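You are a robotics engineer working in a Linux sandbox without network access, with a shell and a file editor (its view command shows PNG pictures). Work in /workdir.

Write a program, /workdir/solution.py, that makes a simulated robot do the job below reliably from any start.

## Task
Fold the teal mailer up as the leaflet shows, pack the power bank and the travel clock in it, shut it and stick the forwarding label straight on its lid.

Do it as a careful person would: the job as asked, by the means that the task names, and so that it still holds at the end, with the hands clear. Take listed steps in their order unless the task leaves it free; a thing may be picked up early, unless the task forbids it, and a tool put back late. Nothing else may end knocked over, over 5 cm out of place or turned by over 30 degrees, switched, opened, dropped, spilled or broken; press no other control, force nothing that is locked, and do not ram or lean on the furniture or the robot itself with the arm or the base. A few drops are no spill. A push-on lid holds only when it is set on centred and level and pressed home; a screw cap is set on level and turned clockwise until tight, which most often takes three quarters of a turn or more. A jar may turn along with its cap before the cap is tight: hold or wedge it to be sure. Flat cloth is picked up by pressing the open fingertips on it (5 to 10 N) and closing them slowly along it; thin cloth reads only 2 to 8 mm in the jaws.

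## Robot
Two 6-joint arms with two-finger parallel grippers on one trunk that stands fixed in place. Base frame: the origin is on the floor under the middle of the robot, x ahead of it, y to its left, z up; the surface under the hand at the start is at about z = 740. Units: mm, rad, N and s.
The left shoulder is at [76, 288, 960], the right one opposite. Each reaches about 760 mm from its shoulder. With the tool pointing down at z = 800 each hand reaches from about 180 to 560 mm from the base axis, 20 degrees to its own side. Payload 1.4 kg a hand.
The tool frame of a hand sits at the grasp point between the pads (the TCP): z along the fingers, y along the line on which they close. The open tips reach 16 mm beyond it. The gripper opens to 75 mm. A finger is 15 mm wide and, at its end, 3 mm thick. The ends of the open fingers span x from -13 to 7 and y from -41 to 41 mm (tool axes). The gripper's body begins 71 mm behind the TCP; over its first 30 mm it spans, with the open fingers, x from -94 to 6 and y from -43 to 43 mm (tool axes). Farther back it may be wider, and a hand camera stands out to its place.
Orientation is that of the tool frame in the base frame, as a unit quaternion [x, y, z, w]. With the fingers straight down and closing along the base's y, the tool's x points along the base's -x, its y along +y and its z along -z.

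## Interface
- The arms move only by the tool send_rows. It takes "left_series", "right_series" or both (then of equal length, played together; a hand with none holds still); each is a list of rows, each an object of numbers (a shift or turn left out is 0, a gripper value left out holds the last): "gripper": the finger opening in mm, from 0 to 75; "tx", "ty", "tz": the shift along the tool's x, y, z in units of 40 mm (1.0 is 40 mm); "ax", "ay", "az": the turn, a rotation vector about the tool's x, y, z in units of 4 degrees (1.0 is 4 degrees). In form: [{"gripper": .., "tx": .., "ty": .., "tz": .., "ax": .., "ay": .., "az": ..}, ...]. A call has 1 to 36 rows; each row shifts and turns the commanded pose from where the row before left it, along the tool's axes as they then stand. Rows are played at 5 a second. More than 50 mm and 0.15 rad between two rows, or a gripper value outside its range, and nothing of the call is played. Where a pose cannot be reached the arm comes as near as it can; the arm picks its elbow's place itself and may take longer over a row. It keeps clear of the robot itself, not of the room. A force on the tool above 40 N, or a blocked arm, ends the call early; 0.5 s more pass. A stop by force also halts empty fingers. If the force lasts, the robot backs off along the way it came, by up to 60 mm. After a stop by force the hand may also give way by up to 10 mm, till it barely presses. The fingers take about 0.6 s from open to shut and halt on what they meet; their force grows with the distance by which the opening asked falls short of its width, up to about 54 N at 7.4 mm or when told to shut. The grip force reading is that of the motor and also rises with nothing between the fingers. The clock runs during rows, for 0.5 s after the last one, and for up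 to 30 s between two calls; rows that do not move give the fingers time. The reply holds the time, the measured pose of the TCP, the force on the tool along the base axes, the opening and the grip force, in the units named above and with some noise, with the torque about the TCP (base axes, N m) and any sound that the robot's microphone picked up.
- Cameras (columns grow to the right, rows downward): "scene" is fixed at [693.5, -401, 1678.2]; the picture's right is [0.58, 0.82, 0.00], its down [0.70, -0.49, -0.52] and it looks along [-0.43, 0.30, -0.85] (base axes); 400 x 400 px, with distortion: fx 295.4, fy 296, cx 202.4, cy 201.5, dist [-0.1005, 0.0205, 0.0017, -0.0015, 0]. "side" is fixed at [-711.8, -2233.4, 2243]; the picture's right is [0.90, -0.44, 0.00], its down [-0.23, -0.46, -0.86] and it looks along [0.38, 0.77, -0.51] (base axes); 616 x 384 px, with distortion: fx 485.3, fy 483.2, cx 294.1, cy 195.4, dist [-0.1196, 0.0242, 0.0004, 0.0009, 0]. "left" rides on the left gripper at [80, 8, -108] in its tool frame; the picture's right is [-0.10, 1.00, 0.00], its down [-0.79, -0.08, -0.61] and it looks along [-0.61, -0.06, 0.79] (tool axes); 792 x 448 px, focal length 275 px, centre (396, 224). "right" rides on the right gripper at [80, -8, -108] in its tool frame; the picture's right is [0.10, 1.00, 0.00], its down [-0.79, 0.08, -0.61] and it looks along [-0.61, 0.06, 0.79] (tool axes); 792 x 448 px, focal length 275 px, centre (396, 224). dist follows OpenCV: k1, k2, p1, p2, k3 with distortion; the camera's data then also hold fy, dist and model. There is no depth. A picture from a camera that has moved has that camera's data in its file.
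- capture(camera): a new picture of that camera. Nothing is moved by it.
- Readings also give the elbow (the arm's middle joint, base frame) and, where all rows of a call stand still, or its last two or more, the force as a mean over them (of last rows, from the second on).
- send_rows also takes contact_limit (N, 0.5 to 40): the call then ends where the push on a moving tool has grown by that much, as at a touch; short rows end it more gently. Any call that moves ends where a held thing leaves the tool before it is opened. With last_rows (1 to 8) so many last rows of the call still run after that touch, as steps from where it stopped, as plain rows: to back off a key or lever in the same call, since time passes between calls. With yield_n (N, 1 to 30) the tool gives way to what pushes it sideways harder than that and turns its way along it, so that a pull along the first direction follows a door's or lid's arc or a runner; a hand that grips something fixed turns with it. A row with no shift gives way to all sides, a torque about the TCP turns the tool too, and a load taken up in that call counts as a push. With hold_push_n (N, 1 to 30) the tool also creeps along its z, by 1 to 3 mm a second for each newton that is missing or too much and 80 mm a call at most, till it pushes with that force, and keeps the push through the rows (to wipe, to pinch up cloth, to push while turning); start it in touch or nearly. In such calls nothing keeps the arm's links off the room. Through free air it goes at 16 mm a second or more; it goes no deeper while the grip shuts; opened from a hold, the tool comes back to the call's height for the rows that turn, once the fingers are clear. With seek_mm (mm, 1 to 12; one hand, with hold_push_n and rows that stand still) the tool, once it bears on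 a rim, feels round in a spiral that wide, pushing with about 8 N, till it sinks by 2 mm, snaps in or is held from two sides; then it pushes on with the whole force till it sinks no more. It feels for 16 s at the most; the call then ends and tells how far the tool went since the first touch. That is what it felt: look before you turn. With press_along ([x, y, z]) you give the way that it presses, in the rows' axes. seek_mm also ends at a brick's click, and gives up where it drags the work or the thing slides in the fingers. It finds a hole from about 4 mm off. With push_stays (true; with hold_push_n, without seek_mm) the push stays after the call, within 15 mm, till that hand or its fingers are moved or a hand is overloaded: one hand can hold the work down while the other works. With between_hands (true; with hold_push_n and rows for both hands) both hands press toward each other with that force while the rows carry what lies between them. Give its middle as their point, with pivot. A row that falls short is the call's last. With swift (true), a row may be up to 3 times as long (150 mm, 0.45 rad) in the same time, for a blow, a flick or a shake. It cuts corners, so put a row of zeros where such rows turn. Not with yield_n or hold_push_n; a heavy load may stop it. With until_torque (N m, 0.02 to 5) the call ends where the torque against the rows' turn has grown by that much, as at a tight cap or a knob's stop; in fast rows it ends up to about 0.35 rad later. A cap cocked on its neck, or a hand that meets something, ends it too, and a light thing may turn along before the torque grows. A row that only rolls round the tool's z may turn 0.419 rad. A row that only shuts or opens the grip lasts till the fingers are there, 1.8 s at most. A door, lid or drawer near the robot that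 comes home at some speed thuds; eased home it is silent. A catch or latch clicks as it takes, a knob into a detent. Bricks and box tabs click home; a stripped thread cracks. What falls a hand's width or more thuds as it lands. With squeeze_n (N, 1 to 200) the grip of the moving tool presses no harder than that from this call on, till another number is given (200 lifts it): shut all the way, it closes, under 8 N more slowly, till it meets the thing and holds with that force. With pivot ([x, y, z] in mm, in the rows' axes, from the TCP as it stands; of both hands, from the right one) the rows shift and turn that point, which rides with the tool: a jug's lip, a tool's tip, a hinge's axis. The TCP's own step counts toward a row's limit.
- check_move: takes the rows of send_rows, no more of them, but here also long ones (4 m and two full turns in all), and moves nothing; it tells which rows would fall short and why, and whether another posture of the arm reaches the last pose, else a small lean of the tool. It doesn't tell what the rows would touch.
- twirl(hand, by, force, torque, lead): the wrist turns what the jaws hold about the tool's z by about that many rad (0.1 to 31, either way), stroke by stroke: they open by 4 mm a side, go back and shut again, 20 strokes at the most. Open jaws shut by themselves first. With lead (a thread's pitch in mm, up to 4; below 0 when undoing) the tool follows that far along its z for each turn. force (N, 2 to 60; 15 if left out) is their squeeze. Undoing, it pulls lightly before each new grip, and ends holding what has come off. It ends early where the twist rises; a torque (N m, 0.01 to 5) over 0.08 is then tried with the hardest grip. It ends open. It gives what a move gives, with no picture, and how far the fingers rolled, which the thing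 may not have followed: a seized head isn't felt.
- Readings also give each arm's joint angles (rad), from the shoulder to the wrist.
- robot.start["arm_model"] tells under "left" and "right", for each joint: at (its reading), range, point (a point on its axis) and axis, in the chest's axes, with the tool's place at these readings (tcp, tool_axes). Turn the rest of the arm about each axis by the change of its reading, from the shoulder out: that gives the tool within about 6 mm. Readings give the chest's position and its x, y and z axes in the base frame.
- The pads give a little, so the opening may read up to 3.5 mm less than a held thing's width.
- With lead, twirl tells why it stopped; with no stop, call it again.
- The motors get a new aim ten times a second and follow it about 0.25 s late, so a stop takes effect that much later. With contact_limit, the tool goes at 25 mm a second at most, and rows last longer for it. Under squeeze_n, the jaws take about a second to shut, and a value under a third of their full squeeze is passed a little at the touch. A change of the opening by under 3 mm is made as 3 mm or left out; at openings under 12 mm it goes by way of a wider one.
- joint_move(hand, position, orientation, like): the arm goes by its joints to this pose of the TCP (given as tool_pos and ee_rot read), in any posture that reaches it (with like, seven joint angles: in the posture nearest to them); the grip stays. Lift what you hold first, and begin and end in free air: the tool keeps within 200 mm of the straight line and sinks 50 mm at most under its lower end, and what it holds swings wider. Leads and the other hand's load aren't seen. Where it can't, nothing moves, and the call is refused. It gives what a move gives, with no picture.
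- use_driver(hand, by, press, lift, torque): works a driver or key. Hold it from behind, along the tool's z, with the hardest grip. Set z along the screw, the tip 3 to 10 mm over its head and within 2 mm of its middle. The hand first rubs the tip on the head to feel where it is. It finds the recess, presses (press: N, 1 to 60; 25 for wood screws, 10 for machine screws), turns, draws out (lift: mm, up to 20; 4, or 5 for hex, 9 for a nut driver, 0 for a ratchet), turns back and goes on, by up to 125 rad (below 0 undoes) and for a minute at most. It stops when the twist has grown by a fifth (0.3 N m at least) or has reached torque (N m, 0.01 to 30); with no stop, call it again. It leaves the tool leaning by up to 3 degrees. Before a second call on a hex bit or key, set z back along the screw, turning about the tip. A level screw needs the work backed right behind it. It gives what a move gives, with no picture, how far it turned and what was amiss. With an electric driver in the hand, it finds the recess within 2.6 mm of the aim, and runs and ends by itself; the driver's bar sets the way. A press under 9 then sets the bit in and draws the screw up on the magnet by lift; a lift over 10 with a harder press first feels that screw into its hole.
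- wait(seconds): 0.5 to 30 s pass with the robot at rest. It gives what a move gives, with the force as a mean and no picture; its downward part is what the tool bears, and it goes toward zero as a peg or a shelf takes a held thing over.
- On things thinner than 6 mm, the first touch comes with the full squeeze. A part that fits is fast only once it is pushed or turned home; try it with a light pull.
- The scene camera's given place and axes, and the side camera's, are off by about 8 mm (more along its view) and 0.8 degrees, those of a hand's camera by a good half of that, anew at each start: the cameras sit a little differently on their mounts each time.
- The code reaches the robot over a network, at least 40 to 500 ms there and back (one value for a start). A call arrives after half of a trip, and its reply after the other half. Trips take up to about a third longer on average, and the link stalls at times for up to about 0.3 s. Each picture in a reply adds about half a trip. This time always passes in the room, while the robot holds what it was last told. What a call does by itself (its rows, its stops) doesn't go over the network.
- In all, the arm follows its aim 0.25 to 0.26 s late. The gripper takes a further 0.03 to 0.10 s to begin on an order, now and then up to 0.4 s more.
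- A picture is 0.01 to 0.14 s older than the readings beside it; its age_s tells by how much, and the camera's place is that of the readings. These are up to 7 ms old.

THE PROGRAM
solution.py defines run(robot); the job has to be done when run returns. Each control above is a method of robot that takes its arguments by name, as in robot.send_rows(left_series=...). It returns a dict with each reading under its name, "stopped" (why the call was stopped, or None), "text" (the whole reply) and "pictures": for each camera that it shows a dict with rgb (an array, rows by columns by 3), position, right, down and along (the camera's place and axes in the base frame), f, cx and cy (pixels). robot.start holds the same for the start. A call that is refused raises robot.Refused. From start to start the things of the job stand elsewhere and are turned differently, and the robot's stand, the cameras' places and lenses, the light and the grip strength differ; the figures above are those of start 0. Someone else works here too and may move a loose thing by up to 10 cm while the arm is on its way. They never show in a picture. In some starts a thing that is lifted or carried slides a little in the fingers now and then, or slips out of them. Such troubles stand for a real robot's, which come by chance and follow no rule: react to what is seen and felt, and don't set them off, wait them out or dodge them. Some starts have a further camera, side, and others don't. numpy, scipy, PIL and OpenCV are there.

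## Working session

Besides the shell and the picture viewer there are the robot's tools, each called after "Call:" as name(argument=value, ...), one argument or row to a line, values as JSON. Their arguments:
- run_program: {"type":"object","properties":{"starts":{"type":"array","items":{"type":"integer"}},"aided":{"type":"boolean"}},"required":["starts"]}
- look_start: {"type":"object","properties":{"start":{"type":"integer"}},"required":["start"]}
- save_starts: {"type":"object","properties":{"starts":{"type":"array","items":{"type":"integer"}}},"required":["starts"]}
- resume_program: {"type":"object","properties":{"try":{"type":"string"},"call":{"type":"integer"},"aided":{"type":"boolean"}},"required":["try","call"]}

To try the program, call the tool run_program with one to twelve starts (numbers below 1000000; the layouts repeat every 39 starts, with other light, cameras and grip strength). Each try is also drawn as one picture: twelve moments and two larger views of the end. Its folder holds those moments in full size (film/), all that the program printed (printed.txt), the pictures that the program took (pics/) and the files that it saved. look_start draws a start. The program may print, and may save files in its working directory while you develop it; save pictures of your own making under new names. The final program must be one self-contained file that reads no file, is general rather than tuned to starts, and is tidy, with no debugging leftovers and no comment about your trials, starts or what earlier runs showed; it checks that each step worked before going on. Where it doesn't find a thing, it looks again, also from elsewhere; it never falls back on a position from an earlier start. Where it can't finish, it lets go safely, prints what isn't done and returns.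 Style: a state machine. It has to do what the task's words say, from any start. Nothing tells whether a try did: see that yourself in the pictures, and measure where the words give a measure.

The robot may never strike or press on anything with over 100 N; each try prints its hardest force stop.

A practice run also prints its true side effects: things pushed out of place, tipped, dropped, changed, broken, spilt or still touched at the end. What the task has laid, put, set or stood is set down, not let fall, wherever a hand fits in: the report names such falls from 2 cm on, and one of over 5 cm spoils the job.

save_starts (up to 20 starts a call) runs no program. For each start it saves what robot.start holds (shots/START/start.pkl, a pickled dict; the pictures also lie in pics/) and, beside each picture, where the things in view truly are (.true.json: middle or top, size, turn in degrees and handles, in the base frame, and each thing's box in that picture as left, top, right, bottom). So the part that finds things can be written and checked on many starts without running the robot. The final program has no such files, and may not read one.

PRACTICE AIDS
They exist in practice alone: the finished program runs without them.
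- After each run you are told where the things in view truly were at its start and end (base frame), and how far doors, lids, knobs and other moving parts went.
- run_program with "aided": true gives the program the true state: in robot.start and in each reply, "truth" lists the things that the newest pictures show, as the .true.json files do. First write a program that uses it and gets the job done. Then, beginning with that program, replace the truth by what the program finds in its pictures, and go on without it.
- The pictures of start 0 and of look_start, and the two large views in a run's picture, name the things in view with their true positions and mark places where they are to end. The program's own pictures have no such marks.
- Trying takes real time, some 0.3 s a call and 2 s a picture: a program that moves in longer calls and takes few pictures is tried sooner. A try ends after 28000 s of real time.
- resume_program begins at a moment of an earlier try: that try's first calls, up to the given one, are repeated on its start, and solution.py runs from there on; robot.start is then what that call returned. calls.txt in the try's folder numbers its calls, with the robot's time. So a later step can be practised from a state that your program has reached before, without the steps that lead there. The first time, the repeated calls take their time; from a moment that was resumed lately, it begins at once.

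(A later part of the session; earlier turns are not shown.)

```bash
cd /workdir; cat src/job.py
```

```text
# ---------------------------------------------------------------- the job

class State(enum.Enum):
    SURVEY = 'finding the things'
    RAISE_EAR = 'raising a front ear'
    RAISE_FRONT = 'raising the front wall'
    FOLD_FRONT = 'folding the front wall'
    FOLD_BACK = 'folding the back wall'
    FOLD_EARS = 'folding the ears'
    ROLL_SIDES = 'rolling in the sides'
    PACK = 'packing the power bank and the travel clock'
    BEND_TUCK = 'folding the tuck flap'
    CURL_WINGS = 'folding the wings'
    SHUT = 'shutting the lid'
    PEEL_LABEL = 'peeling off the label'
    LAY_LABEL = 'laying the label on the lid'
    PRESS_LABEL = 'pressing the label down'
    FINISH = 'checking the parcel'
    RECOVER = 'letting go and looking again'
    GIVE_UP = 'giving up'
    DONE = 'done'


class Job(Bench):
    """The state machine. Each state checks its own goal: it moves on if that is met, else works and comes up again."""
    MOST_VISITS = 14

    def __init__(self, robot):
        super().__init__(robot)
        self.troubles = Setback, robot.Refused
        self.state = self.pending = State.SURVEY
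        self.visits, self.tries = Counter(), Counter()
        self.items = [Thing('power bank', (46, 88, 17), 'white', 8), Thing('travel clock', (54, 72, 18), 'red', 7)]
        self.label = Thing('forwarding label', (*2 * LABEL, 0), 'white', 0)
        self.rolled, self.parked, self.packed, self.former = set(), set(), {}, {}

    def run(self):
        while self.state is not State.DONE:
            self.state = self.step(self.state)

    def step(self, state):
        self.visits[state] += 1
        if state not in (State.RECOVER, State.GIVE_UP):
            self.pending = state
        if self.visits[state] > self.MOST_VISITS * (1 + (state is State.RECOVER)):
            return State.GIVE_UP
        try:
            return getattr(self, state.name.lower())()
        except self.troubles as trouble:
            print(f'While {state.value}: {trouble}.')
            return State.DONE if state is State.GIVE_UP else State.RECOVER

    def short(self, name, least):
        """Whether a crease needs more work; each finished try lowers the bar a little."""
        least -= 3 * self.tries[name]
        if not self.inspect(name, np.clip(abs(self.belief.angle(name) - least) / 2.5, 3.5, 6)):
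            self.belief.expect(name, self.former.pop(name, self.belief.angle(name)), 25)
            if not self.inspect(name, 5):
                raise Setback(f'cannot make out how the {name} stands')
        return self.belief.angle(name) < least

    def expect(self, **angles):
        """A stroke is about to bring creases to some angles, or may fail to."""
        for name, angle in angles.items():
            self.former[name] = self.belief.angle(name)
            self.belief.expect(name, angle, max(12, abs(angle - self.former[name]) / 4))

    def site(self, fold):
        """A place with room for a fold, a stroke and a hold for it; items that are in the way are set aside."""
        loose = [item for item in self.unpacked if item.name not in self.parked]
        with self.planner.ignoring(item.name for item in loose):
            place, work, hold = self.planner.station(fold, self.hold)
            swept = [rim_at(place, work.shapes)]
            if loose and not self.lies_at(place):
                swept.append(rim_at(self.planner.passage(place), self.belief.shape))
        for item in loose:
            gaps = [item.block.gaps(points).min() for points in swept]
            gaps += [(item.block.gaps(stroke.balls[0]) - Bulk.RADII).min() for stroke in (work, hold) if stroke]
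            if min(gaps) < 18:
                self.pick(item, ANY_GRIP)
                self.set_aside()
        return place, work, hold

    def stage(self, fold):
        """Bring the mailer to where a fold has room and hold it there. Gives the stroke for it."""
        place, work, hold = self.site(fold)
        for _ in range(12):
            if self.lies_at(place):
                break
            if self.belief.angle('front') > 70:
                self.carry(place, TRAY_CLAMP if len(self.rolled) == 2 else FRONT_CLAMP, hold)
            else:
                self.drag(place)
                place, work, hold = self.site(fold)
        else:
            raise Setback('the mailer will not go to its place')
        if hold:
            self.take(hold)
            self.bear()
        else:
            self.release()
            self.stand_back([OTHER[work.hand]])
        return self.choose(fold.works, work.hand)

    # ---- finding things

    @property
    def unpacked(self):
        return [item for item in self.items if item.name not in self.packed]

    def survey(self):
        shots = self.overview()
        self.belief.put((400, 25, -90), 150, 100)
        if not (self.locate(shots[2], 150, range(0, 360, 30)) and self.locate(shots[3], 50, [0])):
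            raise Setback('the mailer was not found')
        for shot in shots[:2] + shots[4:]:
            self.learn([shot], reaches=(24, 16, 10, 6))
        self.chart(shots)
        for hand in HANDS:
            self.stand_back([OTHER[hand]])
            weights, closer = np.zeros(Belief.SIZE), []
            weights[Belief.ARM[hand]] = 1 / ArmModel.SPREAD
            for _ in range(5):
                target = apply(self.belief.box(), self.planner.random.uniform((-90, -70, 0), (90, 90, 0)))
                outlooks = self.outlooks([hand], target, lambda shot: self.belief.gain(shot, weights), distance=(150, 230), count=12)
                closer.append(self.view(outlooks))
                self.notice(closer[-1], 0.3, 0.1)
            self.belief.see_fingertips(closer + [shot for shot in shots if shot.hand == hand])
        self.chart(shots)
        for thing in self.items + [self.label]:
            if thing.pose is None:
                self.seek(thing)
                self.chart(shots)
        return State.RAISE_EAR

    def chart(self, shots):
        """Note where the things are, and where the table is bare."""
        for shot in shots:
            self.belief.aim(shot, self.belief.mean)
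        for thing in self.items + [self.label]:
            self.spot(thing, shots)
        self.planner.ground = Ground(shots, self.belief.box() @ BLANK.frames(self.belief.shape), self.planner.blocks.values())

    def spot(self, thing, shots):
        """Look in some pictures for an item on the table, or for the label on its feeder, with its x axis pointing off it."""
        grounds = [(FEEDER_TOP, 'dark')] if thing is self.label else [(TABLE_Z, 'table')]
        matches = [(*match, shot) for shot in shots for ground in grounds for match in thing.find(shot, *ground)]
        if not matches:
            return False
        _, pose, shot = min(matches, key=lambda match: match[0])
        if thing is self.label:
            sides = np.array([[(way * x, y, 0) for x in (50, 70, 90) for y in (-30, 0, 30)] for way in BOTH])
            dark = Colours(sample(shot.image, shot.pixels(apply(pose, sides)))).dark.mean(1)
            thing.pose = pose @ frame(rot_z(180 * dark.argmin()))
            self.planner.blocks['feeder'] = Block(thing.pose @ frame(None, (-49, 0, -38)), (60, 60, 38))
        else:
            thing.put(pose)
            self.planner.blocks[thing.name] = thing.block
        return True

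    def seek(self, thing):
        """Look for a thing where it was last seen, then all over the table."""
        last = (430, 350 if thing is self.label else -300, TABLE_Z) if thing.pose is None else thing.pose[:3, 3]
        places = sorted(itertools.product((320, 560), range(-440, 441, 220), [TABLE_Z]), key=lambda place: np.linalg.norm(np.subtract(place, last)))
        for target in np.array([last] + places):
            hand = max(self.free_hands, key=lambda hand: SIDE[hand] * target[1])
            self.stand_back([OTHER[hand]])
            if self.spot(thing, [self.gaze(hand, target)]):
                return
        raise Setback(f'the {thing.name} was not found')

    # ---- folding the tray

    def raise_ear(self):
        if not self.short(FIRST_EAR, 19):
            return State.RAISE_FRONT
        stroke = self.stage(RAISE_EAR)
        self.approach(stroke)
        self.expect(**{FIRST_EAR: 20})
        self.leg(stroke, 'press', rest=2)
        self.leg(stroke, 'shut', rest=3, squeeze_n=13)
        self.leg(stroke, 'roll', angle=7, rest=2)
        self.leg(stroke, 'open', rest=1)
        self.leg(stroke, 'leave', squeeze_n=200)
        self.look(stroke.hand, 4, 1.5)
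        return State.RAISE_EAR

    def bite(self, stroke, **angles):
        """Take a flap by its faces."""
        self.approach(stroke)
        self.expect(**angles)
        self.leg(stroke, 'in', step=6, rest=1)
        self.leg(stroke, 'shut', rest=3)
        self.shut_on(stroke.hand, 1, 5)

    def swing(self, stroke, iron, **angles):
        """Fold a bitten flap over, iron its crease for some seconds, and ease it back to where it will stay."""
        self.expect(**angles)
        self.leg(stroke, 'over', step=9, rest=1)
        if iron:
            self.press(stroke, 'iron', rest=1)
            self.rig.pause(iron)
        self.leg(stroke, 'back', step=8, rest=2)
        self.rig.grip(stroke.hand, 36)
        self.leg(stroke, 'leave')
        self.look(stroke.hand, 10, 3)

    def raise_front(self):
        if not self.short('front', 36):
            return State.FOLD_FRONT
        if self.short(FIRST_EAR, 17):
            return State.RAISE_EAR
        stroke = self.stage(RAISE_FRONT)
        self.bite(stroke, **{FIRST_EAR: 25})
        self.release()
        self.stand_back([OTHER[stroke.hand]])
        self.swing(stroke, 0, front=45)
        return State.RAISE_FRONT

    def fold_front(self):
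        if not self.short('front', 82):
            return State.FOLD_BACK
        stroke = self.stage(FOLD_FRONT)
        self.bite(stroke)
        self.swing(stroke, 8, front=90, front_earL=-20, front_earR=-20)
        self.tries['front'] += 1
        return State.FOLD_FRONT

    def fold_back(self):
        if not self.short('back', 80):
            return State.FOLD_EARS
        stroke = self.stage(FOLD_BACK)
        if stroke.legs['in'].raised:
            self.steer(frame(None, 30 * UP))
            self.belief.lift(24, 4)
        self.bite(stroke, **{BACK_EAR: 10})
        self.belief.lift(0, 0)
        stroke.reshape(BLANK.changed(self.belief.shape, back=stroke.shapes[0, BLANK.index['back']]))
        goals = {self.hold.hand: self.anchor, stroke.hand: self.belief.box() @ stroke.legs['shut'].poses}
        self.rig.play({hand: self.rig.along(hand, goal, step=8) for hand, goal in goals.items()}, rest=2)
        self.release()
        self.stand_back([OTHER[stroke.hand]])
        self.swing(stroke, 8, back=86, back_earL=0, back_earR=0)
        self.tries['back'] += 1
        return State.FOLD_BACK

    def fold_ears(self):
        for ear, fold in FOLD_EAR.items():
            if ear[-1] not in self.rolled and self.short(ear, 80):
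                stroke = self.stage(fold)
                self.approach(stroke)
                self.expect(**{ear: 88})
                self.leg(stroke, 'over', slice(0, 7), step=8)
                self.follow(stroke, 'over', slice(7, None))
                self.leg(stroke, 'back', step=8)
                self.leg(stroke, 'leave')
                self.belief.loosen(0, 0, 4)
                self.look(stroke.hand)
                self.tries[ear] += 1
                return State.FOLD_EARS
        return State.ROLL_SIDES

    def roll_sides(self):
        for end in 'LR':
            if end not in self.rolled:
                stroke = self.stage(ROLL[end])
                if self.short('back', 85):
                    self.nudge(self.choose(NUDGE[end], stroke.hand))
                self.roll(end, stroke)
                return State.ROLL_SIDES
        return State.PACK

    def nudge(self, stroke):
        self.approach(stroke)
        self.expect(back=87)
        self.leg(stroke, 'push', step=8, rest=2)
        self.leg(stroke, 'leave', step=6)
        self.look(stroke.hand)

    def roll(self, end, stroke):
        """Tilt the mailer to get a finger under a side, roll that side in, and push its tabs home."""
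        hand, near, panels = stroke.hand, stroke.legs['near'], [name + end for name in ('outer', 'top', 'inner')]
        self.travel(hand, self.belief.box() @ near.poses[0], near.openings[0])
        self.look(hand)
        box, edge = self.belief.box(), -SIGN[end] * FLOOR_X * X
        self.steer(box @ placed(rot_y(-8 * SIGN[end]), edge, edge) @ inverse(box))
        self.rig.move(hand, box @ backed(near.poses[1], [0, -30]), step=8, rest=2)
        self.bear()
        self.expect(**dict.fromkeys(panels, 45))
        self.rig.heard = ''
        self.leg(stroke, 'up', step=8)
        self.follow(stroke, 'over')
        for i in range(3):
            self.leg(stroke, 'down', slice(i, i + 1), step=5, rest=1)
        self.leg(stroke, 'shut', step=4, rest=2, squeeze_n=20)
        self.rig.grip(hand, 0, rest=5, squeeze_n=30)
        self.shut_on(hand, 6, 14)
        low = self.arms[hand].tool
        self.rig.grip(hand, 20, rest=1)
        self.rig.move(hand, lifted(low, 16), rest=1)
        self.rig.grip(hand, 0, rest=6, squeeze_n=7)
        self.rig.move(hand, [low] * 2, forces=-10 * UP, step=3, rest=2)
        self.rig.move(hand, [low] * 2, rest=1)
        self.rig.grip(hand, 30, squeeze_n=200)
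        self.leg(stroke, 'leave')
        if self.rig.heard.count('click') < 2:
            raise Setback('the tabs did not click home')
        self.belief.lock(front=89.5, back=89.5, **dict(zip(side_panels(end), (89.5, 82, 97.5, 89.5, 89.5))))
        self.rolled.add(end)
        self.look(hand)

    # ---- packing

    def grasp(self, item, kinds):
        """A stroke that takes an item with the first of some kinds of grip for which there is room."""
        take = thing_stroke(inverse(self.belief.box()) @ item.pose, item.half)
        with self.planner.ignoring([item.name]):
            for kind in kinds:
                stroke = self.planner.best([Family(take, **kind)], 'right')
                if stroke:
                    return stroke
        raise Setback(f'the {item.name} is out of reach')

    def moved(self, item, stroke):
        """Look whether an item is still where a stroke has it; the stroke follows a small shift."""
        before, box = item.pose, self.belief.box()
        if not self.spot(item, [self.rig.shot(stroke.hand)]):
            self.seek(item)
            return True
        stroke.shift(inverse(box) @ item.pose @ inverse(before) @ box)
        return (np.array(apart(before, item.pose)) > (14, 10)).any()

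    def pick(self, item, *kinds):
        """Take an item up from the table."""
        self.release()
        self.stand_back(['left'])
        for _ in range(5):
            stroke = self.grasp(item, kinds)
            near = stroke.legs['near']
            self.travel('right', self.belief.box() @ near.poses[0], near.openings[0])
            if not self.moved(item, stroke):
                self.arrive(stroke, 'near', slice(1, None), tolerance=2)
                if not self.moved(item, stroke):
                    break
        else:
            raise Setback(f'the {item.name} does not stay put')
        self.leg(stroke, 'near', slice(1, None))
        self.leg(stroke, 'in', step=8, rest=2)
        self.rig.grip('right', 0, rest=6, squeeze_n=25)
        self.loads['right'] = Load(item, stroke, item.points_in(self.arms['right'].tool))
        del self.planner.blocks[item.name]
        self.check_load()
        self.leg(stroke, 'near', slice(1, None), rest=1)
        self.check_load()

    def check_load(self):
        item = self.loads['right'].thing
        if abs(self.arms['right'].width - 2 * item.half[0]) > 8:
            del self.loads['right']
            item.pose = frame(item.pose[:3, :3], (*self.arms['right'].tool[:2, 3], TABLE_Z))
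            raise Setback(f'the {item.name} is not in the fingers')

    def set_down(self, stroke):
        self.check_load()
        self.leg(stroke, 'in', step=5, rest=2)
        self.rig.grip('right', stroke.legs['in'].openings[0], squeeze_n=200)
        del self.loads['right']
        self.leg(stroke, 'near', slice(None, None, -1), rest=1)

    def set_aside(self):
        """Put the item that is held on the table, well out of the mailer's way."""
        item, grip, _ = self.loads['right']
        box, planner = self.belief.box(), self.planner
        card = BLANK.gaps(box @ BLANK.frames(self.belief.shape), PARKING).min(0)
        room = np.min([planner.thing_gaps(PARKING), planner.ground.support(PARKING), card, np.full(len(card), 85)], 0)
        worth = 3 * room + np.minimum(np.linalg.norm(PARKING[:, :2] - FLAT_PLACE[:2], axis=1), 400)
        poses = [frame(rot_z(yaw), place) for place in PARKING[np.argsort(-worth)[:8]] for yaw in (65, 90, 115, 245, 270, 295)]
        families = [Family(thing_stroke(inverse(box) @ pose, item.half), skew=[0], **grip.kept('facing', 'lean', 'tilt', 'along')) for pose in poses]
        stroke = self.choose(families, 'right')
        self.travel('right', box @ stroke.legs['near'].poses[1], 0)
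        self.set_down(stroke)
        item.pose = poses[families.index(stroke.family)]
        planner.blocks[item.name] = item.block
        self.parked.add(item.name)

    def inside(self, item, shot):
        """Whether a picture shows an item in the mailer; notes the floor that it covers."""
        cells = item.cells_inside(shot, self.belief.box(), self.belief.shape)
        if len(cells) > 25:
            self.packed[item.name] = cells
            self.planner.blocks.pop(item.name, None)
        return item.name in self.packed

    def slot_for(self, item):
        """Where in the mailer an item goes: beside the other if there is room, else on it."""
        filled = np.concatenate([np.zeros((0, 3)), *self.packed.values()])
        overlap, x = min(((np.abs(filled[:, 0] - x) < item.half[0] - 3).sum(), x) for x in (-SLOT, SLOT))
        pose = frame(None, (x, 4, CARD / 2 + (filled[:, 2].max() if overlap > 20 else 0)))
        return Family(thing_stroke(pose, item.half, 8), facing=BOTH, lean=(30, 35), tilt=[-10 * np.sign(x)], skew=[0], along=[0])

    def pack(self):
        if not self.unpacked:
            return State.BEND_TUCK
        item = self.unpacked[0]
        if item.name not in self.planner.blocks:
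            shot = self.gaze('right', self.belief.box()[:3, 3])
            self.notice(shot)
            if not self.inside(item, shot):
                self.seek(item)
            return State.PACK
        stroke = self.stage(Fold([self.slot_for(item)], [], PACKING_PLACE))
        self.pick(item, dict(LEVEL_GRIP, **stroke.kept('lean')), ANY_GRIP)
        grip = self.loads['right'].stroke
        if len(grip.family.rows) > 100:
            self.set_aside()
            return State.PACK
        self.approach(stroke)
        self.set_down(stroke)
        self.inside(item, self.rig.shot('right'))
        return State.PACK

    # ---- shutting

    def bend_tuck(self):
        if not self.short('tuck', 50):
            return State.CURL_WINGS
        stroke = self.stage(BEND_TUCK)
        self.bite(stroke)
        self.swing(stroke, 0, tuck=58, lid=0)
        self.tries['tuck'] += 1
        return State.BEND_TUCK

    def curl_wings(self):
        for end in 'LR':
            wing = 'wing' + end
            if self.short(wing, 84):
                stroke = self.stage(CURL[end])
                self.approach(stroke)
                self.expect(**{wing: 88})
                self.follow(stroke, 'over', slice(1, None), tolerance=6, most=12)
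                self.leg(stroke, 'shut', step=5, rest=3, squeeze_n=15)
                self.leg(stroke, 'back', step=6, squeeze_n=200)
                self.leg(stroke, 'leave')
                self.belief.loosen(0, 0, 4)
                self.look(stroke.hand)
                self.tries[wing] += 1
                return State.CURL_WINGS
        return State.SHUT

    def shut(self):
        if not self.short('lid', 86):
            return State.PEEL_LABEL
        if self.belief.angle('lid') > 76:
            self.take(self.stage(PRESS_LID))
            self.release()
            self.expect(lid=89)
            self.tries['lid'] += 1
            return State.SHUT
        stroke = self.stage(SHUT)
        self.approach(stroke)
        self.expect(lid=90, tuck=90)
        offset = self.follow(stroke, 'over', slice(1, None), 3, rest=1)
        for name in ('shut', 'swing', 'lower', 'press'):
            offset = self.follow(stroke, name, tolerance=3, offset=offset, rest=1)
        self.leg(stroke, 'leave', step=6)
        self.look(stroke.hand, 6, 2)
        return State.SHUT

    # ---- the label

    def laying(self, grip):
        """The strokes that can lay the label after another has taken it."""
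        return [Family(lay_stroke, facing=[-90], slope=(25, 30, 35), **grip.kept('side', 'lean', 'along'))]

    def peeling(self):
        edge = inverse(self.belief.box()) @ self.label.pose @ frame(None, (LABEL[0] - OVERHANG) * X)
        return [Family(peel_stroke(edge), **LABEL_GRIP)]

    def peel_label(self):
        self.stand_back()
        self.seek(self.label)
        strokes = self.planner.strokes(self.peeling(), self.belief.box(), self.belief.shape, ['left'], count=30, limit=300)
        stroke = next((stroke for stroke in strokes if self.planner.best(self.laying(stroke), 'left')), None)
        if stroke is None:
            raise Setback('the left hand has no room to take the label and lay it')
        near = stroke.legs['near']
        self.travel('left', self.belief.box() @ near.poses[0], near.openings[0])
        self.arrive(stroke, 'near', slice(1, None))
        self.arrive(stroke, 'in', step=6)
        for i in range(4):
            self.leg(stroke, 'shut', slice(i, i + 1), step=3, rest=1)
        self.rig.grip('left', 0)
        self.loads['left'] = Load(self.label, stroke, self.label.points_in(self.belief.box() @ stroke.legs['in'].poses[0]))
        self.leg(stroke, 'peel', step=5, rest=4)
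        self.leg(stroke, 'lift', step=5, rest=1)
        return State.LAY_LABEL

    def see_label(self, pose):
        """The pose of the label, which should lie in the plane of a given one, over the lid."""
        for _ in range(3):
            shot = self.gaze('right', pose[:3, 3])
            self.notice(shot)
            matches = self.label.find(shot.within(pose), 0, 'card')
            if matches:
                return pose @ min(matches, key=lambda match: match[0])[1]
        raise Setback('the label is not to be seen over the lid')

    @staticmethod
    def label_error(pose, goal):
        """The level motion that would bring the label from one pose to another."""
        yaw = wrap(2 * (heading(goal[:3, 1]) - heading(pose[:3, 1]))) / 2
        return placed(rot_z(yaw), goal[:3, 3] * (1, 1, 0), pose[:3, 3] * (1, 1, 0))

    def lay_label(self):
        if 'left' not in self.loads:
            return State.PEEL_LABEL
        stroke, arm = self.choose(self.laying(self.loads['left'].stroke), 'left'), self.arms['left']
        near, goal = stroke.legs['near'], hanging_label(-90, HOVER)
        grip = inverse(near.poses[-1]) @ goal
        self.travel('left', self.belief.box() @ near.poses[0], 0)
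        for _ in range(3):
            self.arrive(stroke, 'near', slice(1, None), step=6)
            seen = self.see_label(arm.tool @ grip)
            error = self.label_error(near.poses[-1] @ inverse(arm.tool) @ seen, goal)
            stroke.shift(error)
            if (np.array(apart(error, np.eye(4), LABEL_PLACE)) < (5, 1.5)).all():
                break
        self.arrive(stroke, 'down', slice(0, 1), step=4)
        self.leg(stroke, 'down', slice(1, None), step=4, rest=1)
        self.take(self.choose(PIN, 'right'))
        self.rig.grip('left', 10)
        del self.loads['left']
        self.leg(stroke, 'out', step=4, rest=1)
        return State.PRESS_LABEL

    def press_label(self):
        for dabs in DABS:
            self.release()
            self.stand_back(['left'])
            self.take(self.choose(dabs, 'right'))
        self.release()
        return State.FINISH

    # ---- ending

    def finish(self):
        goal = frame(rot_z(90), LABEL_PLACE)
        seen = self.see_label(self.belief.box() @ goal)
        distance, angle = apart(self.label_error(inverse(self.belief.box()) @ seen, goal), np.eye(4), LABEL_PLACE)
        if distance > 15 or angle > 5:
            print(f'Not done: the label is {distance:.0f} mm and {angle:.0f} degrees off its place.')
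        self.stand_back()
        return State.DONE

    def let_go(self):
        """Open the empty hands, back all off and bring them clear."""
        self.hold = None
        self.belief.lift(0, 0)
        for hand, arm in self.arms.items():
            if arm.tool[2, 3] < TABLE_Z + 200:
                ways = [lifted(arm.tool, 50)]
                if hand not in self.loads:
                    self.rig.grip(hand, min(arm.width + 30, WIDE), squeeze_n=200)
                    ways.insert(0, backed(arm.tool, 60)[0])
                ways = [goal for goal in ways if arm.model.solve(goal)[1] > 0]
                self.rig.move(hand, ways[:1] or arm.tool, step=8)
        self.stand_back()
        if 'right' in self.loads:
            self.set_aside()
        for hand in HANDS:
            self.go_home(hand)

    def recover(self):
        self.let_go()
        if self.pending is not State.SURVEY:
            self.belief.loosen(10, 4, 7)
            shots = self.overview()
            if not any([self.notice(shot) for shot in shots[len(shots) // 3:]]):
                raise Setback('the mailer does not look as it should')
            for item in self.unpacked:
                self.spot(item, shots)
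        return self.pending

    def give_up(self):
        states = list(State)
        print('Not done:', ', '.join(state.value for state in states[states.index(self.pending):states.index(State.FINISH)]))
        self.let_go()
        return State.DONE


def run(robot):
    Job(robot).run()
```

```bash
cd /workdir; cat src/bench.py; cat src/repertoire.py
```

```text
# ---------------------------------------------------------------- looking, playing strokes and shifting the mailer

Load = namedtuple('Load', 'thing stroke points')


class Bench:
    """The robot at its table, with what it believes."""
    HOME = np.array([230.0, 330.0, 960.0])
    OUTLOOKS = (((320, 230, 990), 10, 65), ((300, 170, 980), 0, -5), ((330, 260, 975), 0, -60))

    def __init__(self, robot):
        self.rig = Rig(robot)
        self.arms = self.rig.arms
        self.belief = Belief({hand: arm.model for hand, arm in self.arms.items()})
        self.planner = Planner(self.arms, self.belief)
        self.hold, self.anchor = None, None
        self.loads = {}

    # ---- going about

    @property
    def free_hands(self):
        return [hand for hand in HANDS if hand not in self.loads and not (self.hold and self.hold.hand == hand)]

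    def travel(self, hand, goal, opening):
        arm, load = self.arms[hand], self.loads.get(hand)
        path = self.planner.route(hand, goal, max(arm.width, 0 if load else opening), load and load.points)
        self.rig.play({hand: (arm.commands(path), None if load else opening)}, rest=2)

    def go_home(self, hand):
        goal = frame(DOWN, self.HOME * (1, SIDE[hand], 1))
        if apart(self.arms[hand].tool, goal)[0] > 30:
            self.travel(hand, goal, WIDE)

    def stand_back(self, hands=HANDS):
        for hand in hands:
            if hand in self.free_hands:
                self.go_home(hand)

    # ---- looking

    def overview(self):
        """Pictures of the whole table, from high above it."""
        shots = []
        for place, pitch, yaw in self.OUTLOOKS:
            goals = {hand: frame(rot_z(SIDE[hand] * yaw) @ rot_y(-pitch) @ DOWN, np.multiply(place, (1, SIDE[hand], 1)))
                     for hand in self.free_hands}
            self.rig.play({hand: self.rig.along(hand, goal, WIDE, step=28, angle=6) for hand, goal in goals.items()}, rest=3)
            shots += [self.rig.shot(hand) for hand in goals]
        return shots

    def outlooks(self, hands, target, worth, **ranges):
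        """Worth, hand and tool frame of some views of a target, the best first."""
        options = [(worth(shot), hand, tool) for hand in hands for tool, shot in self.planner.views(hand, target, **ranges)]
        return sorted(options, key=lambda option: -option[0])

    def view(self, outlooks):
        """Take a picture from the best of some outlooks."""
        if not outlooks:
            raise Setback('no camera can get a view')
        _, hand, tool = outlooks[0]
        self.travel(hand, tool, WIDE)
        return self.rig.shot(hand)

    def gaze(self, hand, target):
        """Take a picture of a target from as nearly above it as may be."""
        return self.view(self.outlooks([hand], target, lambda shot: unit(shot.camera[:3, 3] - target)[2], steepness=(40, 88), distance=(180, 300)))

    def learn(self, shots, start=None, reaches=(16, 10, 6), least=0.62):
        """Fit the belief to pictures, if they bear it out."""
        mean, cov, found = self.belief.interpret(shots, start, reaches)
        agreement = np.concatenate([edges.agreement() for edges in found])
        if len(agreement) >= 20 and agreement.mean() > least:
            self.belief.adopt(mean, cov)
            return True
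        return False

    def locate(self, shot, reach, turns):
        """Find the mailer in a picture, within some reach and turns of where it is believed to be."""
        steps = np.arange(-reach, reach + 1, 50.0)
        start = self.belief.mean.copy()
        self.belief.aim(shot, start)
        place = cover([shot], self.belief.shape, self.belief.place + list(itertools.product(steps, steps, turns)))
        start[Belief.PLACE.start + np.array([0, 1, 5])] = place
        return self.learn([shot], start, (30, 20, 14, 9, 6), 0.68)

    def notice(self, shot, shift=2.0, twist=0.6):
        """Follow the mailer in a picture, however it has moved. Gives whether the picture made sense."""
        self.belief.loosen(shift, twist, 2.0)
        edges = len(self.belief.edges(shot, self.belief.mean).points)
        if edges < 25 or self.learn([shot]):
            return True
        before = self.belief.cov.copy()
        self.belief.loosen(12, 4, 10)
        if self.learn([shot], reaches=(28, 18, 12, 6), least=0.68):
            return True
        self.belief.loosen(60, 25, 0)
        if edges > 120 and not self.hold and self.locate(shot, 100, (-30, 0, 30)):
            return True
        self.belief.cov = before
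        return False

    def look(self, hand, shift=2.0, twist=0.6):
        """Look from where a hand is; if that makes no sense, look from elsewhere and come back."""
        arm = self.arms[hand]
        tool, opening = arm.tool, arm.opening
        if self.notice(self.rig.shot(hand), shift, twist):
            return
        place = self.belief.place
        if not any(self.notice(self.gaze(hand, self.belief.box()[:3, 3])) for _ in range(2)):
            raise Setback('the mailer does not look as it should')
        if self.lies_at(place):
            self.travel(hand, tool, opening)

    def inspect(self, name, tolerance):
        """Whether looking makes the angle of a crease known to some degrees. A hand lets go if the other cannot see it."""
        panel = BLANK.index[name]
        weights = np.eye(Belief.SIZE)[Belief.SHAPE.start + panel]
        for attempt in range(4):
            if self.belief.doubt(name) <= tolerance:
                break
            target = apply(self.belief.box() @ BLANK.frames(self.belief.shape)[panel], (*BLANK.outlines[panel].mean(0), 0))
            options = self.outlooks(self.free_hands, target, lambda shot: self.belief.gain(shot, weights), steepness=(20, 80), count=12)
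            if self.hold and (attempt > 1 or not options or options[0][0] < self.belief.doubt(name) - tolerance):
                self.release()
            elif options:
                self.notice(self.view(options), 1, 0.3)
        return self.belief.doubt(name) <= tolerance

    # ---- strokes

    def leg(self, stroke, name, part=slice(None), openings=None, **options):
        leg, box = stroke.legs[name], self.belief.box()
        if openings is None and stroke.hand not in self.loads:
            openings = leg.openings[part]
        self.rig.move(stroke.hand, box @ leg.poses[part], openings, rotate(box[:3, :3], leg.forces[part]), leg.point, **options)

    def arrive(self, stroke, name, part=slice(None), tolerance=1.2, **options):
        """Play a leg and end exactly at its last pose."""
        leg = stroke.legs[name]
        self.leg(stroke, name, part, rest=2, **options)
        self.rig.settle(stroke.hand, self.belief.box() @ leg.poses[part][-1], leg.point, tolerance)

    def follow(self, stroke, name, part=slice(None), tolerance=4.0, most=22.0, offset=np.zeros(3), **options):
        """Play a leg pose by pose, making up for how far the card holds the fingers back. Gives that amount."""
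        leg, box, arm = stroke.legs[name], self.belief.box(), self.arms[stroke.hand]
        for pose, opening, force in list(zip(box @ leg.poses, leg.openings, rotate(box[:3, :3], leg.forces)))[part]:
            for _ in range(3):
                self.rig.move(stroke.hand, frame(None, offset) @ pose, opening, force, leg.point, step=7.5, **options)
                error = apply(pose, leg.point) - apply(arm.tool, leg.point)
                offset = offset + 0.8 * error
                offset *= min(1, most / np.linalg.norm(offset))
                if np.linalg.norm(error) < tolerance:
                    break
        return offset

    def press(self, stroke, name, **options):
        """Play a leg by its forces, never asking for a pose far beyond what the fingers have met."""
        leg, box, arm = stroke.legs[name], self.belief.box(), self.arms[stroke.hand]
        for pose, force in zip(box @ leg.poses, rotate(box[:3, :3], leg.forces)):
            ahead = (apply(pose, leg.point) - apply(arm.tool, leg.point)) @ unit(force)
            self.rig.move(stroke.hand, frame(None, -max(ahead - 2, 0) * unit(force)) @ pose, None, force, leg.point, **options)

    def choose(self, families, hand):
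        stroke = self.planner.best(families, hand)
        if stroke is None:
            raise Setback(f'the {hand} hand has no room for its stroke')
        return stroke

    def approach(self, stroke, tolerance=1.2):
        """Go to a stroke's start, look again, and come up close."""
        near, before = stroke.legs['near'], self.belief.place
        self.stand_back([OTHER[stroke.hand]])
        self.travel(stroke.hand, self.belief.box() @ near.poses[0], near.openings[0])
        self.look(stroke.hand)
        if np.linalg.norm((self.belief.place - before) / (15, 15, 6)) > 1:
            raise Setback('the mailer has moved')
        stroke.reshape(self.belief.shape)
        self.arrive(stroke, 'near', slice(1, None), tolerance)

    def shut_on(self, hand, least, most):
        """Check that the shut fingers hold something of the right thickness."""
        if self.arms[hand].width >= most:
            self.rig.pause(1.5)
        if not least < self.arms[hand].width < most:
            raise Setback(f'the {hand} fingers missed their hold')

    # ---- holding and shifting the mailer

    def take(self, hold):
        """Have a hand hold the mailer, by a wall between its fingers or by pressing on it."""
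        if hold.same(self.hold):
            return
        self.release()
        self.approach(hold, 2 if 'in' in hold.legs else 3)
        box, arm = self.belief.box(), self.arms[hold.hand]
        self.anchor = box @ hold.legs['press'].poses[-1]
        if 'in' in hold.legs:
            self.arrive(hold, 'in', step=10)
            self.rig.grip(hold.hand, 0, rest=3, squeeze_n=200)
            self.shut_on(hold.hand, 1, 13)
            self.anchor = self.anchor @ inverse(box @ hold.legs['in'].poses[-1]) @ arm.tool
            self.belief.expect('front', hold.shapes[-1, BLANK.index['front']], 2)
            self.belief.lift(0, 1)
        else:
            self.leg(hold, 'press', rest=1)
        self.hold = hold

    def bear(self, share=1.0):
        """Bring the holding hand to its anchor, bearing down with a share of its push."""
        leg = self.hold.legs['press']
        forces = share * np.c_[[0.4, 0.8, 1]] * leg.forces[-1]
        self.rig.move(self.hold.hand, [self.anchor] * 3, None, forces, leg.point, step=10, angle=3, rest=2)

    def steer(self, motion):
        """Move the held mailer from its place by a motion in the base frame, and keep it there."""
        goal = motion @ self.anchor
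        self.rig.move(self.hold.hand, goal, step=8, angle=3, rest=2)
        self.rig.settle(self.hold.hand, goal)

    def release(self):
        if self.hold:
            hold, self.hold = self.hold, None
            self.rig.move(hold.hand, self.anchor, rest=1)
            if 'in' in hold.legs:
                self.rig.grip(hold.hand, 30)
                self.rig.move(hold.hand, backed(self.arms[hold.hand].tool, 65))
            else:
                self.rig.move(hold.hand, lifted(self.anchor, [10, 55]))
            self.belief.loosen(2, 0.6, 2)
            self.belief.lift(0, 0)

    def lies_at(self, place):
        miss = place - self.belief.place
        return np.hypot(*miss[:2]) < 9 and abs(wrap(miss[2])) < 3

    def carry(self, place, handles, wanted):
        """Slide the mailer toward a place by one of its walls, as far as one hold can."""
        places = self.planner.passage(place)
        hold, count = self.planner.handle(handles, places, [self.hold, wanted])
        self.take(hold)
        self.stand_back()
        grip = inverse(self.belief.box()) @ self.anchor
        goals = box_at(places[:count]) @ grip
        self.rig.move(hold.hand, goals, step=14, angle=4, rest=2)
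        self.rig.settle(hold.hand, goals[-1])
        reached = self.arms[hold.hand].tool @ inverse(grip)
        self.belief.put((*reached[:2, 3], heading(reached[:3, 0])), 3, 1)
        self.belief.lift(0, 1)
        self.anchor = self.belief.box() @ grip

    def drag(self, place, friction=0.6, slip=0.2):
        """Drag the flat mailer toward a place under two fingertips, one stretch of the way."""
        self.release()
        start, places = self.belief.place, self.planner.passage(place)
        holds, count = self.planner.draggers(DRAGS, places)
        for hold in holds:
            if hold.gap_to(self.arms[OTHER[hold.hand]].balls) < 30:
                self.go_home(OTHER[hold.hand])
            self.travel(hold.hand, self.belief.box() @ hold.legs['near'].poses[0], 0)
        self.look(holds[0].hand)
        if not self.lies_at(start):
            return
        start, places = self.belief.place, places[:count]
        track = np.concatenate([np.linspace(a, b, 4)[1:] for a, b in zip([start, *places], places)])
        track, presses, pulls = start + (1 + slip) * (track - start), {}, {}
        for hold in holds:
            leg, arm = hold.legs['press'], self.arms[hold.hand]
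            poses = box_at(np.r_[[start], track]) @ leg.poses[-1]
            steps = np.diff(apply(poses, leg.point), axis=0)
            forces = leg.forces[-1] - friction * leg.forces[-1, 2] * steps / np.maximum(np.linalg.norm(steps, axis=1, keepdims=True), 1.5)
            presses[hold.hand] = self.rig.along(hold.hand, self.belief.box() @ np.r_[hold.legs['near'].poses[1:], leg.poses],
                                                0, np.r_[[0 * UP], leg.forces], leg.point)
            pulls[hold.hand] = arm.joint_path(poses[1:]), forces, leg.point
        self.rig.play(presses, rest=1)
        self.belief.put(places[-1], 14, 5)
        self.rig.play({hand: (self.arms[hand].commands(*pull), None) for hand, pull in pulls.items()}, rest=2)
        self.rig.play({hand: self.rig.along(hand, lifted(arm.tool, [3, 12, 50])) for hand, arm in self.arms.items()}, rest=2)
        self.look(holds[0].hand)


# ---------------------------------------------------------------- the folds: strokes, holds and stations

class Fold:
    """Strokes for one piece of work, holds for the other hand, stations (hand, x, y, yaw), and the room that will do."""

    def __init__(self, works, holds, *stations, ample=9.0):
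        self.works, self.holds, self.stations, self.ample = works, holds, stations, ample


def station(end, x, y, yaw):
    """A station for the right hand at the R end, or its mirror image for the left hand at the L end."""
    return ('right', x, y, yaw) if end == 'R' else ('left', x, -y, -180 - yaw)


BOTH, ROUND = (1, -1), range(0, 360, 30)
FLAT = ['floor'] + [name + end for name in ('outer', 'top', 'inner') for end in SIGN]
FIRST_EAR, BACK_EAR, FLAT_PLACE = 'front_earL', 'back_earR', (400, -40, -119)
UPRIGHT = 88.5

DRAGS = [Family(press_stroke(BLANK.names, push=6.0), x=[x], y=[y], facing=ROUND, lean=(5, 20))
         for x, y in ((-180, 0), (-120, 0), (-45, 0), (45, 0), (120, 0), (180, 0), (0, -20), (-40, 90), (40, 90), (-45, 175), (45, 175), (0, 245))]
FLAP_HOLD = [Family(press_stroke(FLAT, opening=50.0, push=10.0), x=(80, 120), y=[0], facing=ROUND, lean=(10, 25))]
FRONT_CLAMP = [Family(clamp_stroke('front', 7.0, UPRIGHT), side=BOTH, lean=(0, 15, 30, 42), along=(-40, -22, 22, 40))]
SIDE_CLAMP = {end: [Family(clamp_stroke('outer' + end, 9.0), side=BOTH, lean=(15, 30, 45, 55), along=(-20, 0, 20))] for end in SIGN}
TRAY_CLAMP = FRONT_CLAMP + SIDE_CLAMP['R'] + SIDE_CLAMP['L']

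RAISE_EAR = Fold([Family(pinch_stroke(FIRST_EAR), side=BOTH, lean=(0, 10, 20), along=[78])], [], ('left', *FLAT_PLACE))
RAISE_FRONT = Fold([Family(wall_stroke(FIRST_EAR, 104, 52), side=[1], lean=[40], along=[98], slope=[45], middle=[0], last=[0])],
                   FLAP_HOLD, ('left', *FLAT_PLACE))
FOLD_FRONT = Fold([Family(flap_stroke('front'), side=[1], lean=(20, 30, 40, 50), along=(-50, -25, 25, 50))], [], ('right', *FLAT_PLACE), ample=7)
FOLD_BACK = Fold([Family(wall_stroke(BACK_EAR, aloft=True), side=[-1], lean=(-32, -26, -20), along=[100], slope=[50], middle=[0],
                         last=[-25])], FRONT_CLAMP, ('right', 430, 10, -123), ample=4.5)
FOLD_EAR, ROLL, NUDGE, SEAT, CURL = {}, {}, {}, {}, {}
for END, S in SIGN.items():
    FOLD_EAR['front_ear' + END] = Fold(
        [Family(poke_stroke('front_ear' + END, 156), up=BOTH, along=[-90 * S], lean=(20, 32, 45, 58), twist=ROUND,
                first=(-35, -20, -5), last=(15, 30, 45))], FRONT_CLAMP, station(END, 420, 20, -106))
    FOLD_EAR['back_ear' + END] = Fold(
        [Family(poke_stroke('back_ear' + END, 160, sink=0.5), up=[S], along=(76 * S, 82 * S), lean=(35, 45, 55), twist=ROUND,
                first=(-20, -5, 10), last=(15, 30))], FRONT_CLAMP, station(END, 420, 20, -122), ample=5)
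    ROLL[END] = Fold([Family(roll_stroke(END), side=BOTH, lean=(10, 20, 30), along=(-15, 0, 15))], FRONT_CLAMP, station(END, 420, 20, -90))
    NUDGE[END] = [Family(nudge_stroke(END), lean=(20, 35, 50, 60), slope=(50, 65, 80, 90), twist=ROUND)]
    SEAT[END] = [Family(seat_stroke(END), facing=(90, 270), tilt=(-15, 0, 15), along=(-10, 0, 10))]
    CURL[END] = Fold([Family(curl_stroke('wing' + END), side=BOTH, lean=(-50, -35, -20, 0, 20, 35, 50), along=[165 * S],
                             first=(-35, -20, 0), last=(0, 12))], SIDE_CLAMP['L' if END == 'R' else 'R'], station(END, 430, 0, -130), ample=4.5)
BEND_TUCK = Fold([Family(tuck_stroke(), side=BOTH, lean=range(-45, 46, 15), along=(-25, 0, 25), slope=(3, 15, 30), back=(10, 20, 30, 40))],
                 TRAY_CLAMP, station('L', 430, 10, -133), station('R', 430, 10, -133))
SHUT = Fold([Family(close_stroke(), side=BOTH, lean=range(-30, 31, 15), along=(-25, 0, 25))], [], station('R', 420, -30, -130),
            station('L', 420, -30, -130))
PRESS_LID = Fold([Family(press_stroke(BLANK.names, WALL, 40.0, 12.0), x=[0], y=[-38], facing=ROUND, lean=(0, 15, 30))], [],
                 station('R', 420, -30, -130), station('L', 420, -30, -130))

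SLOT, PACKING_PLACE = 28.5, ('right', 420, 20, -92)
LEVEL_GRIP = dict(facing=BOTH, tilt=(0, 5, -5), skew=(0, 10, -10), along=[0])
ANY_GRIP = dict(facing=BOTH, lean=(25, 35, 45), tilt=(0, 5, -5, 10, -10), skew=(0, 10, -10, 18, -18), along=(0, 15, -15))
PARKING = np.array(list(itertools.product(range(290, 531, 40), range(-520, -279, 30), [TABLE_Z])))

LABEL_GRIP = dict(side=BOTH, lean=range(-30, 31, 10), slope=(25, 35, 45, 55, 62, 70), along=(0, 25, -25))
PIN, *DABS = ([Family(press_stroke(BLANK.names, WALL), x=[LABEL_PLACE[0] + x], y=[LABEL_PLACE[1] + y], facing=ROUND, lean=(0, 15, 30, 45))]
              for x, y in ((0, 12), (0, -24), (-40, -24), (40, -24), (40, 24), (-40, 24)))
```

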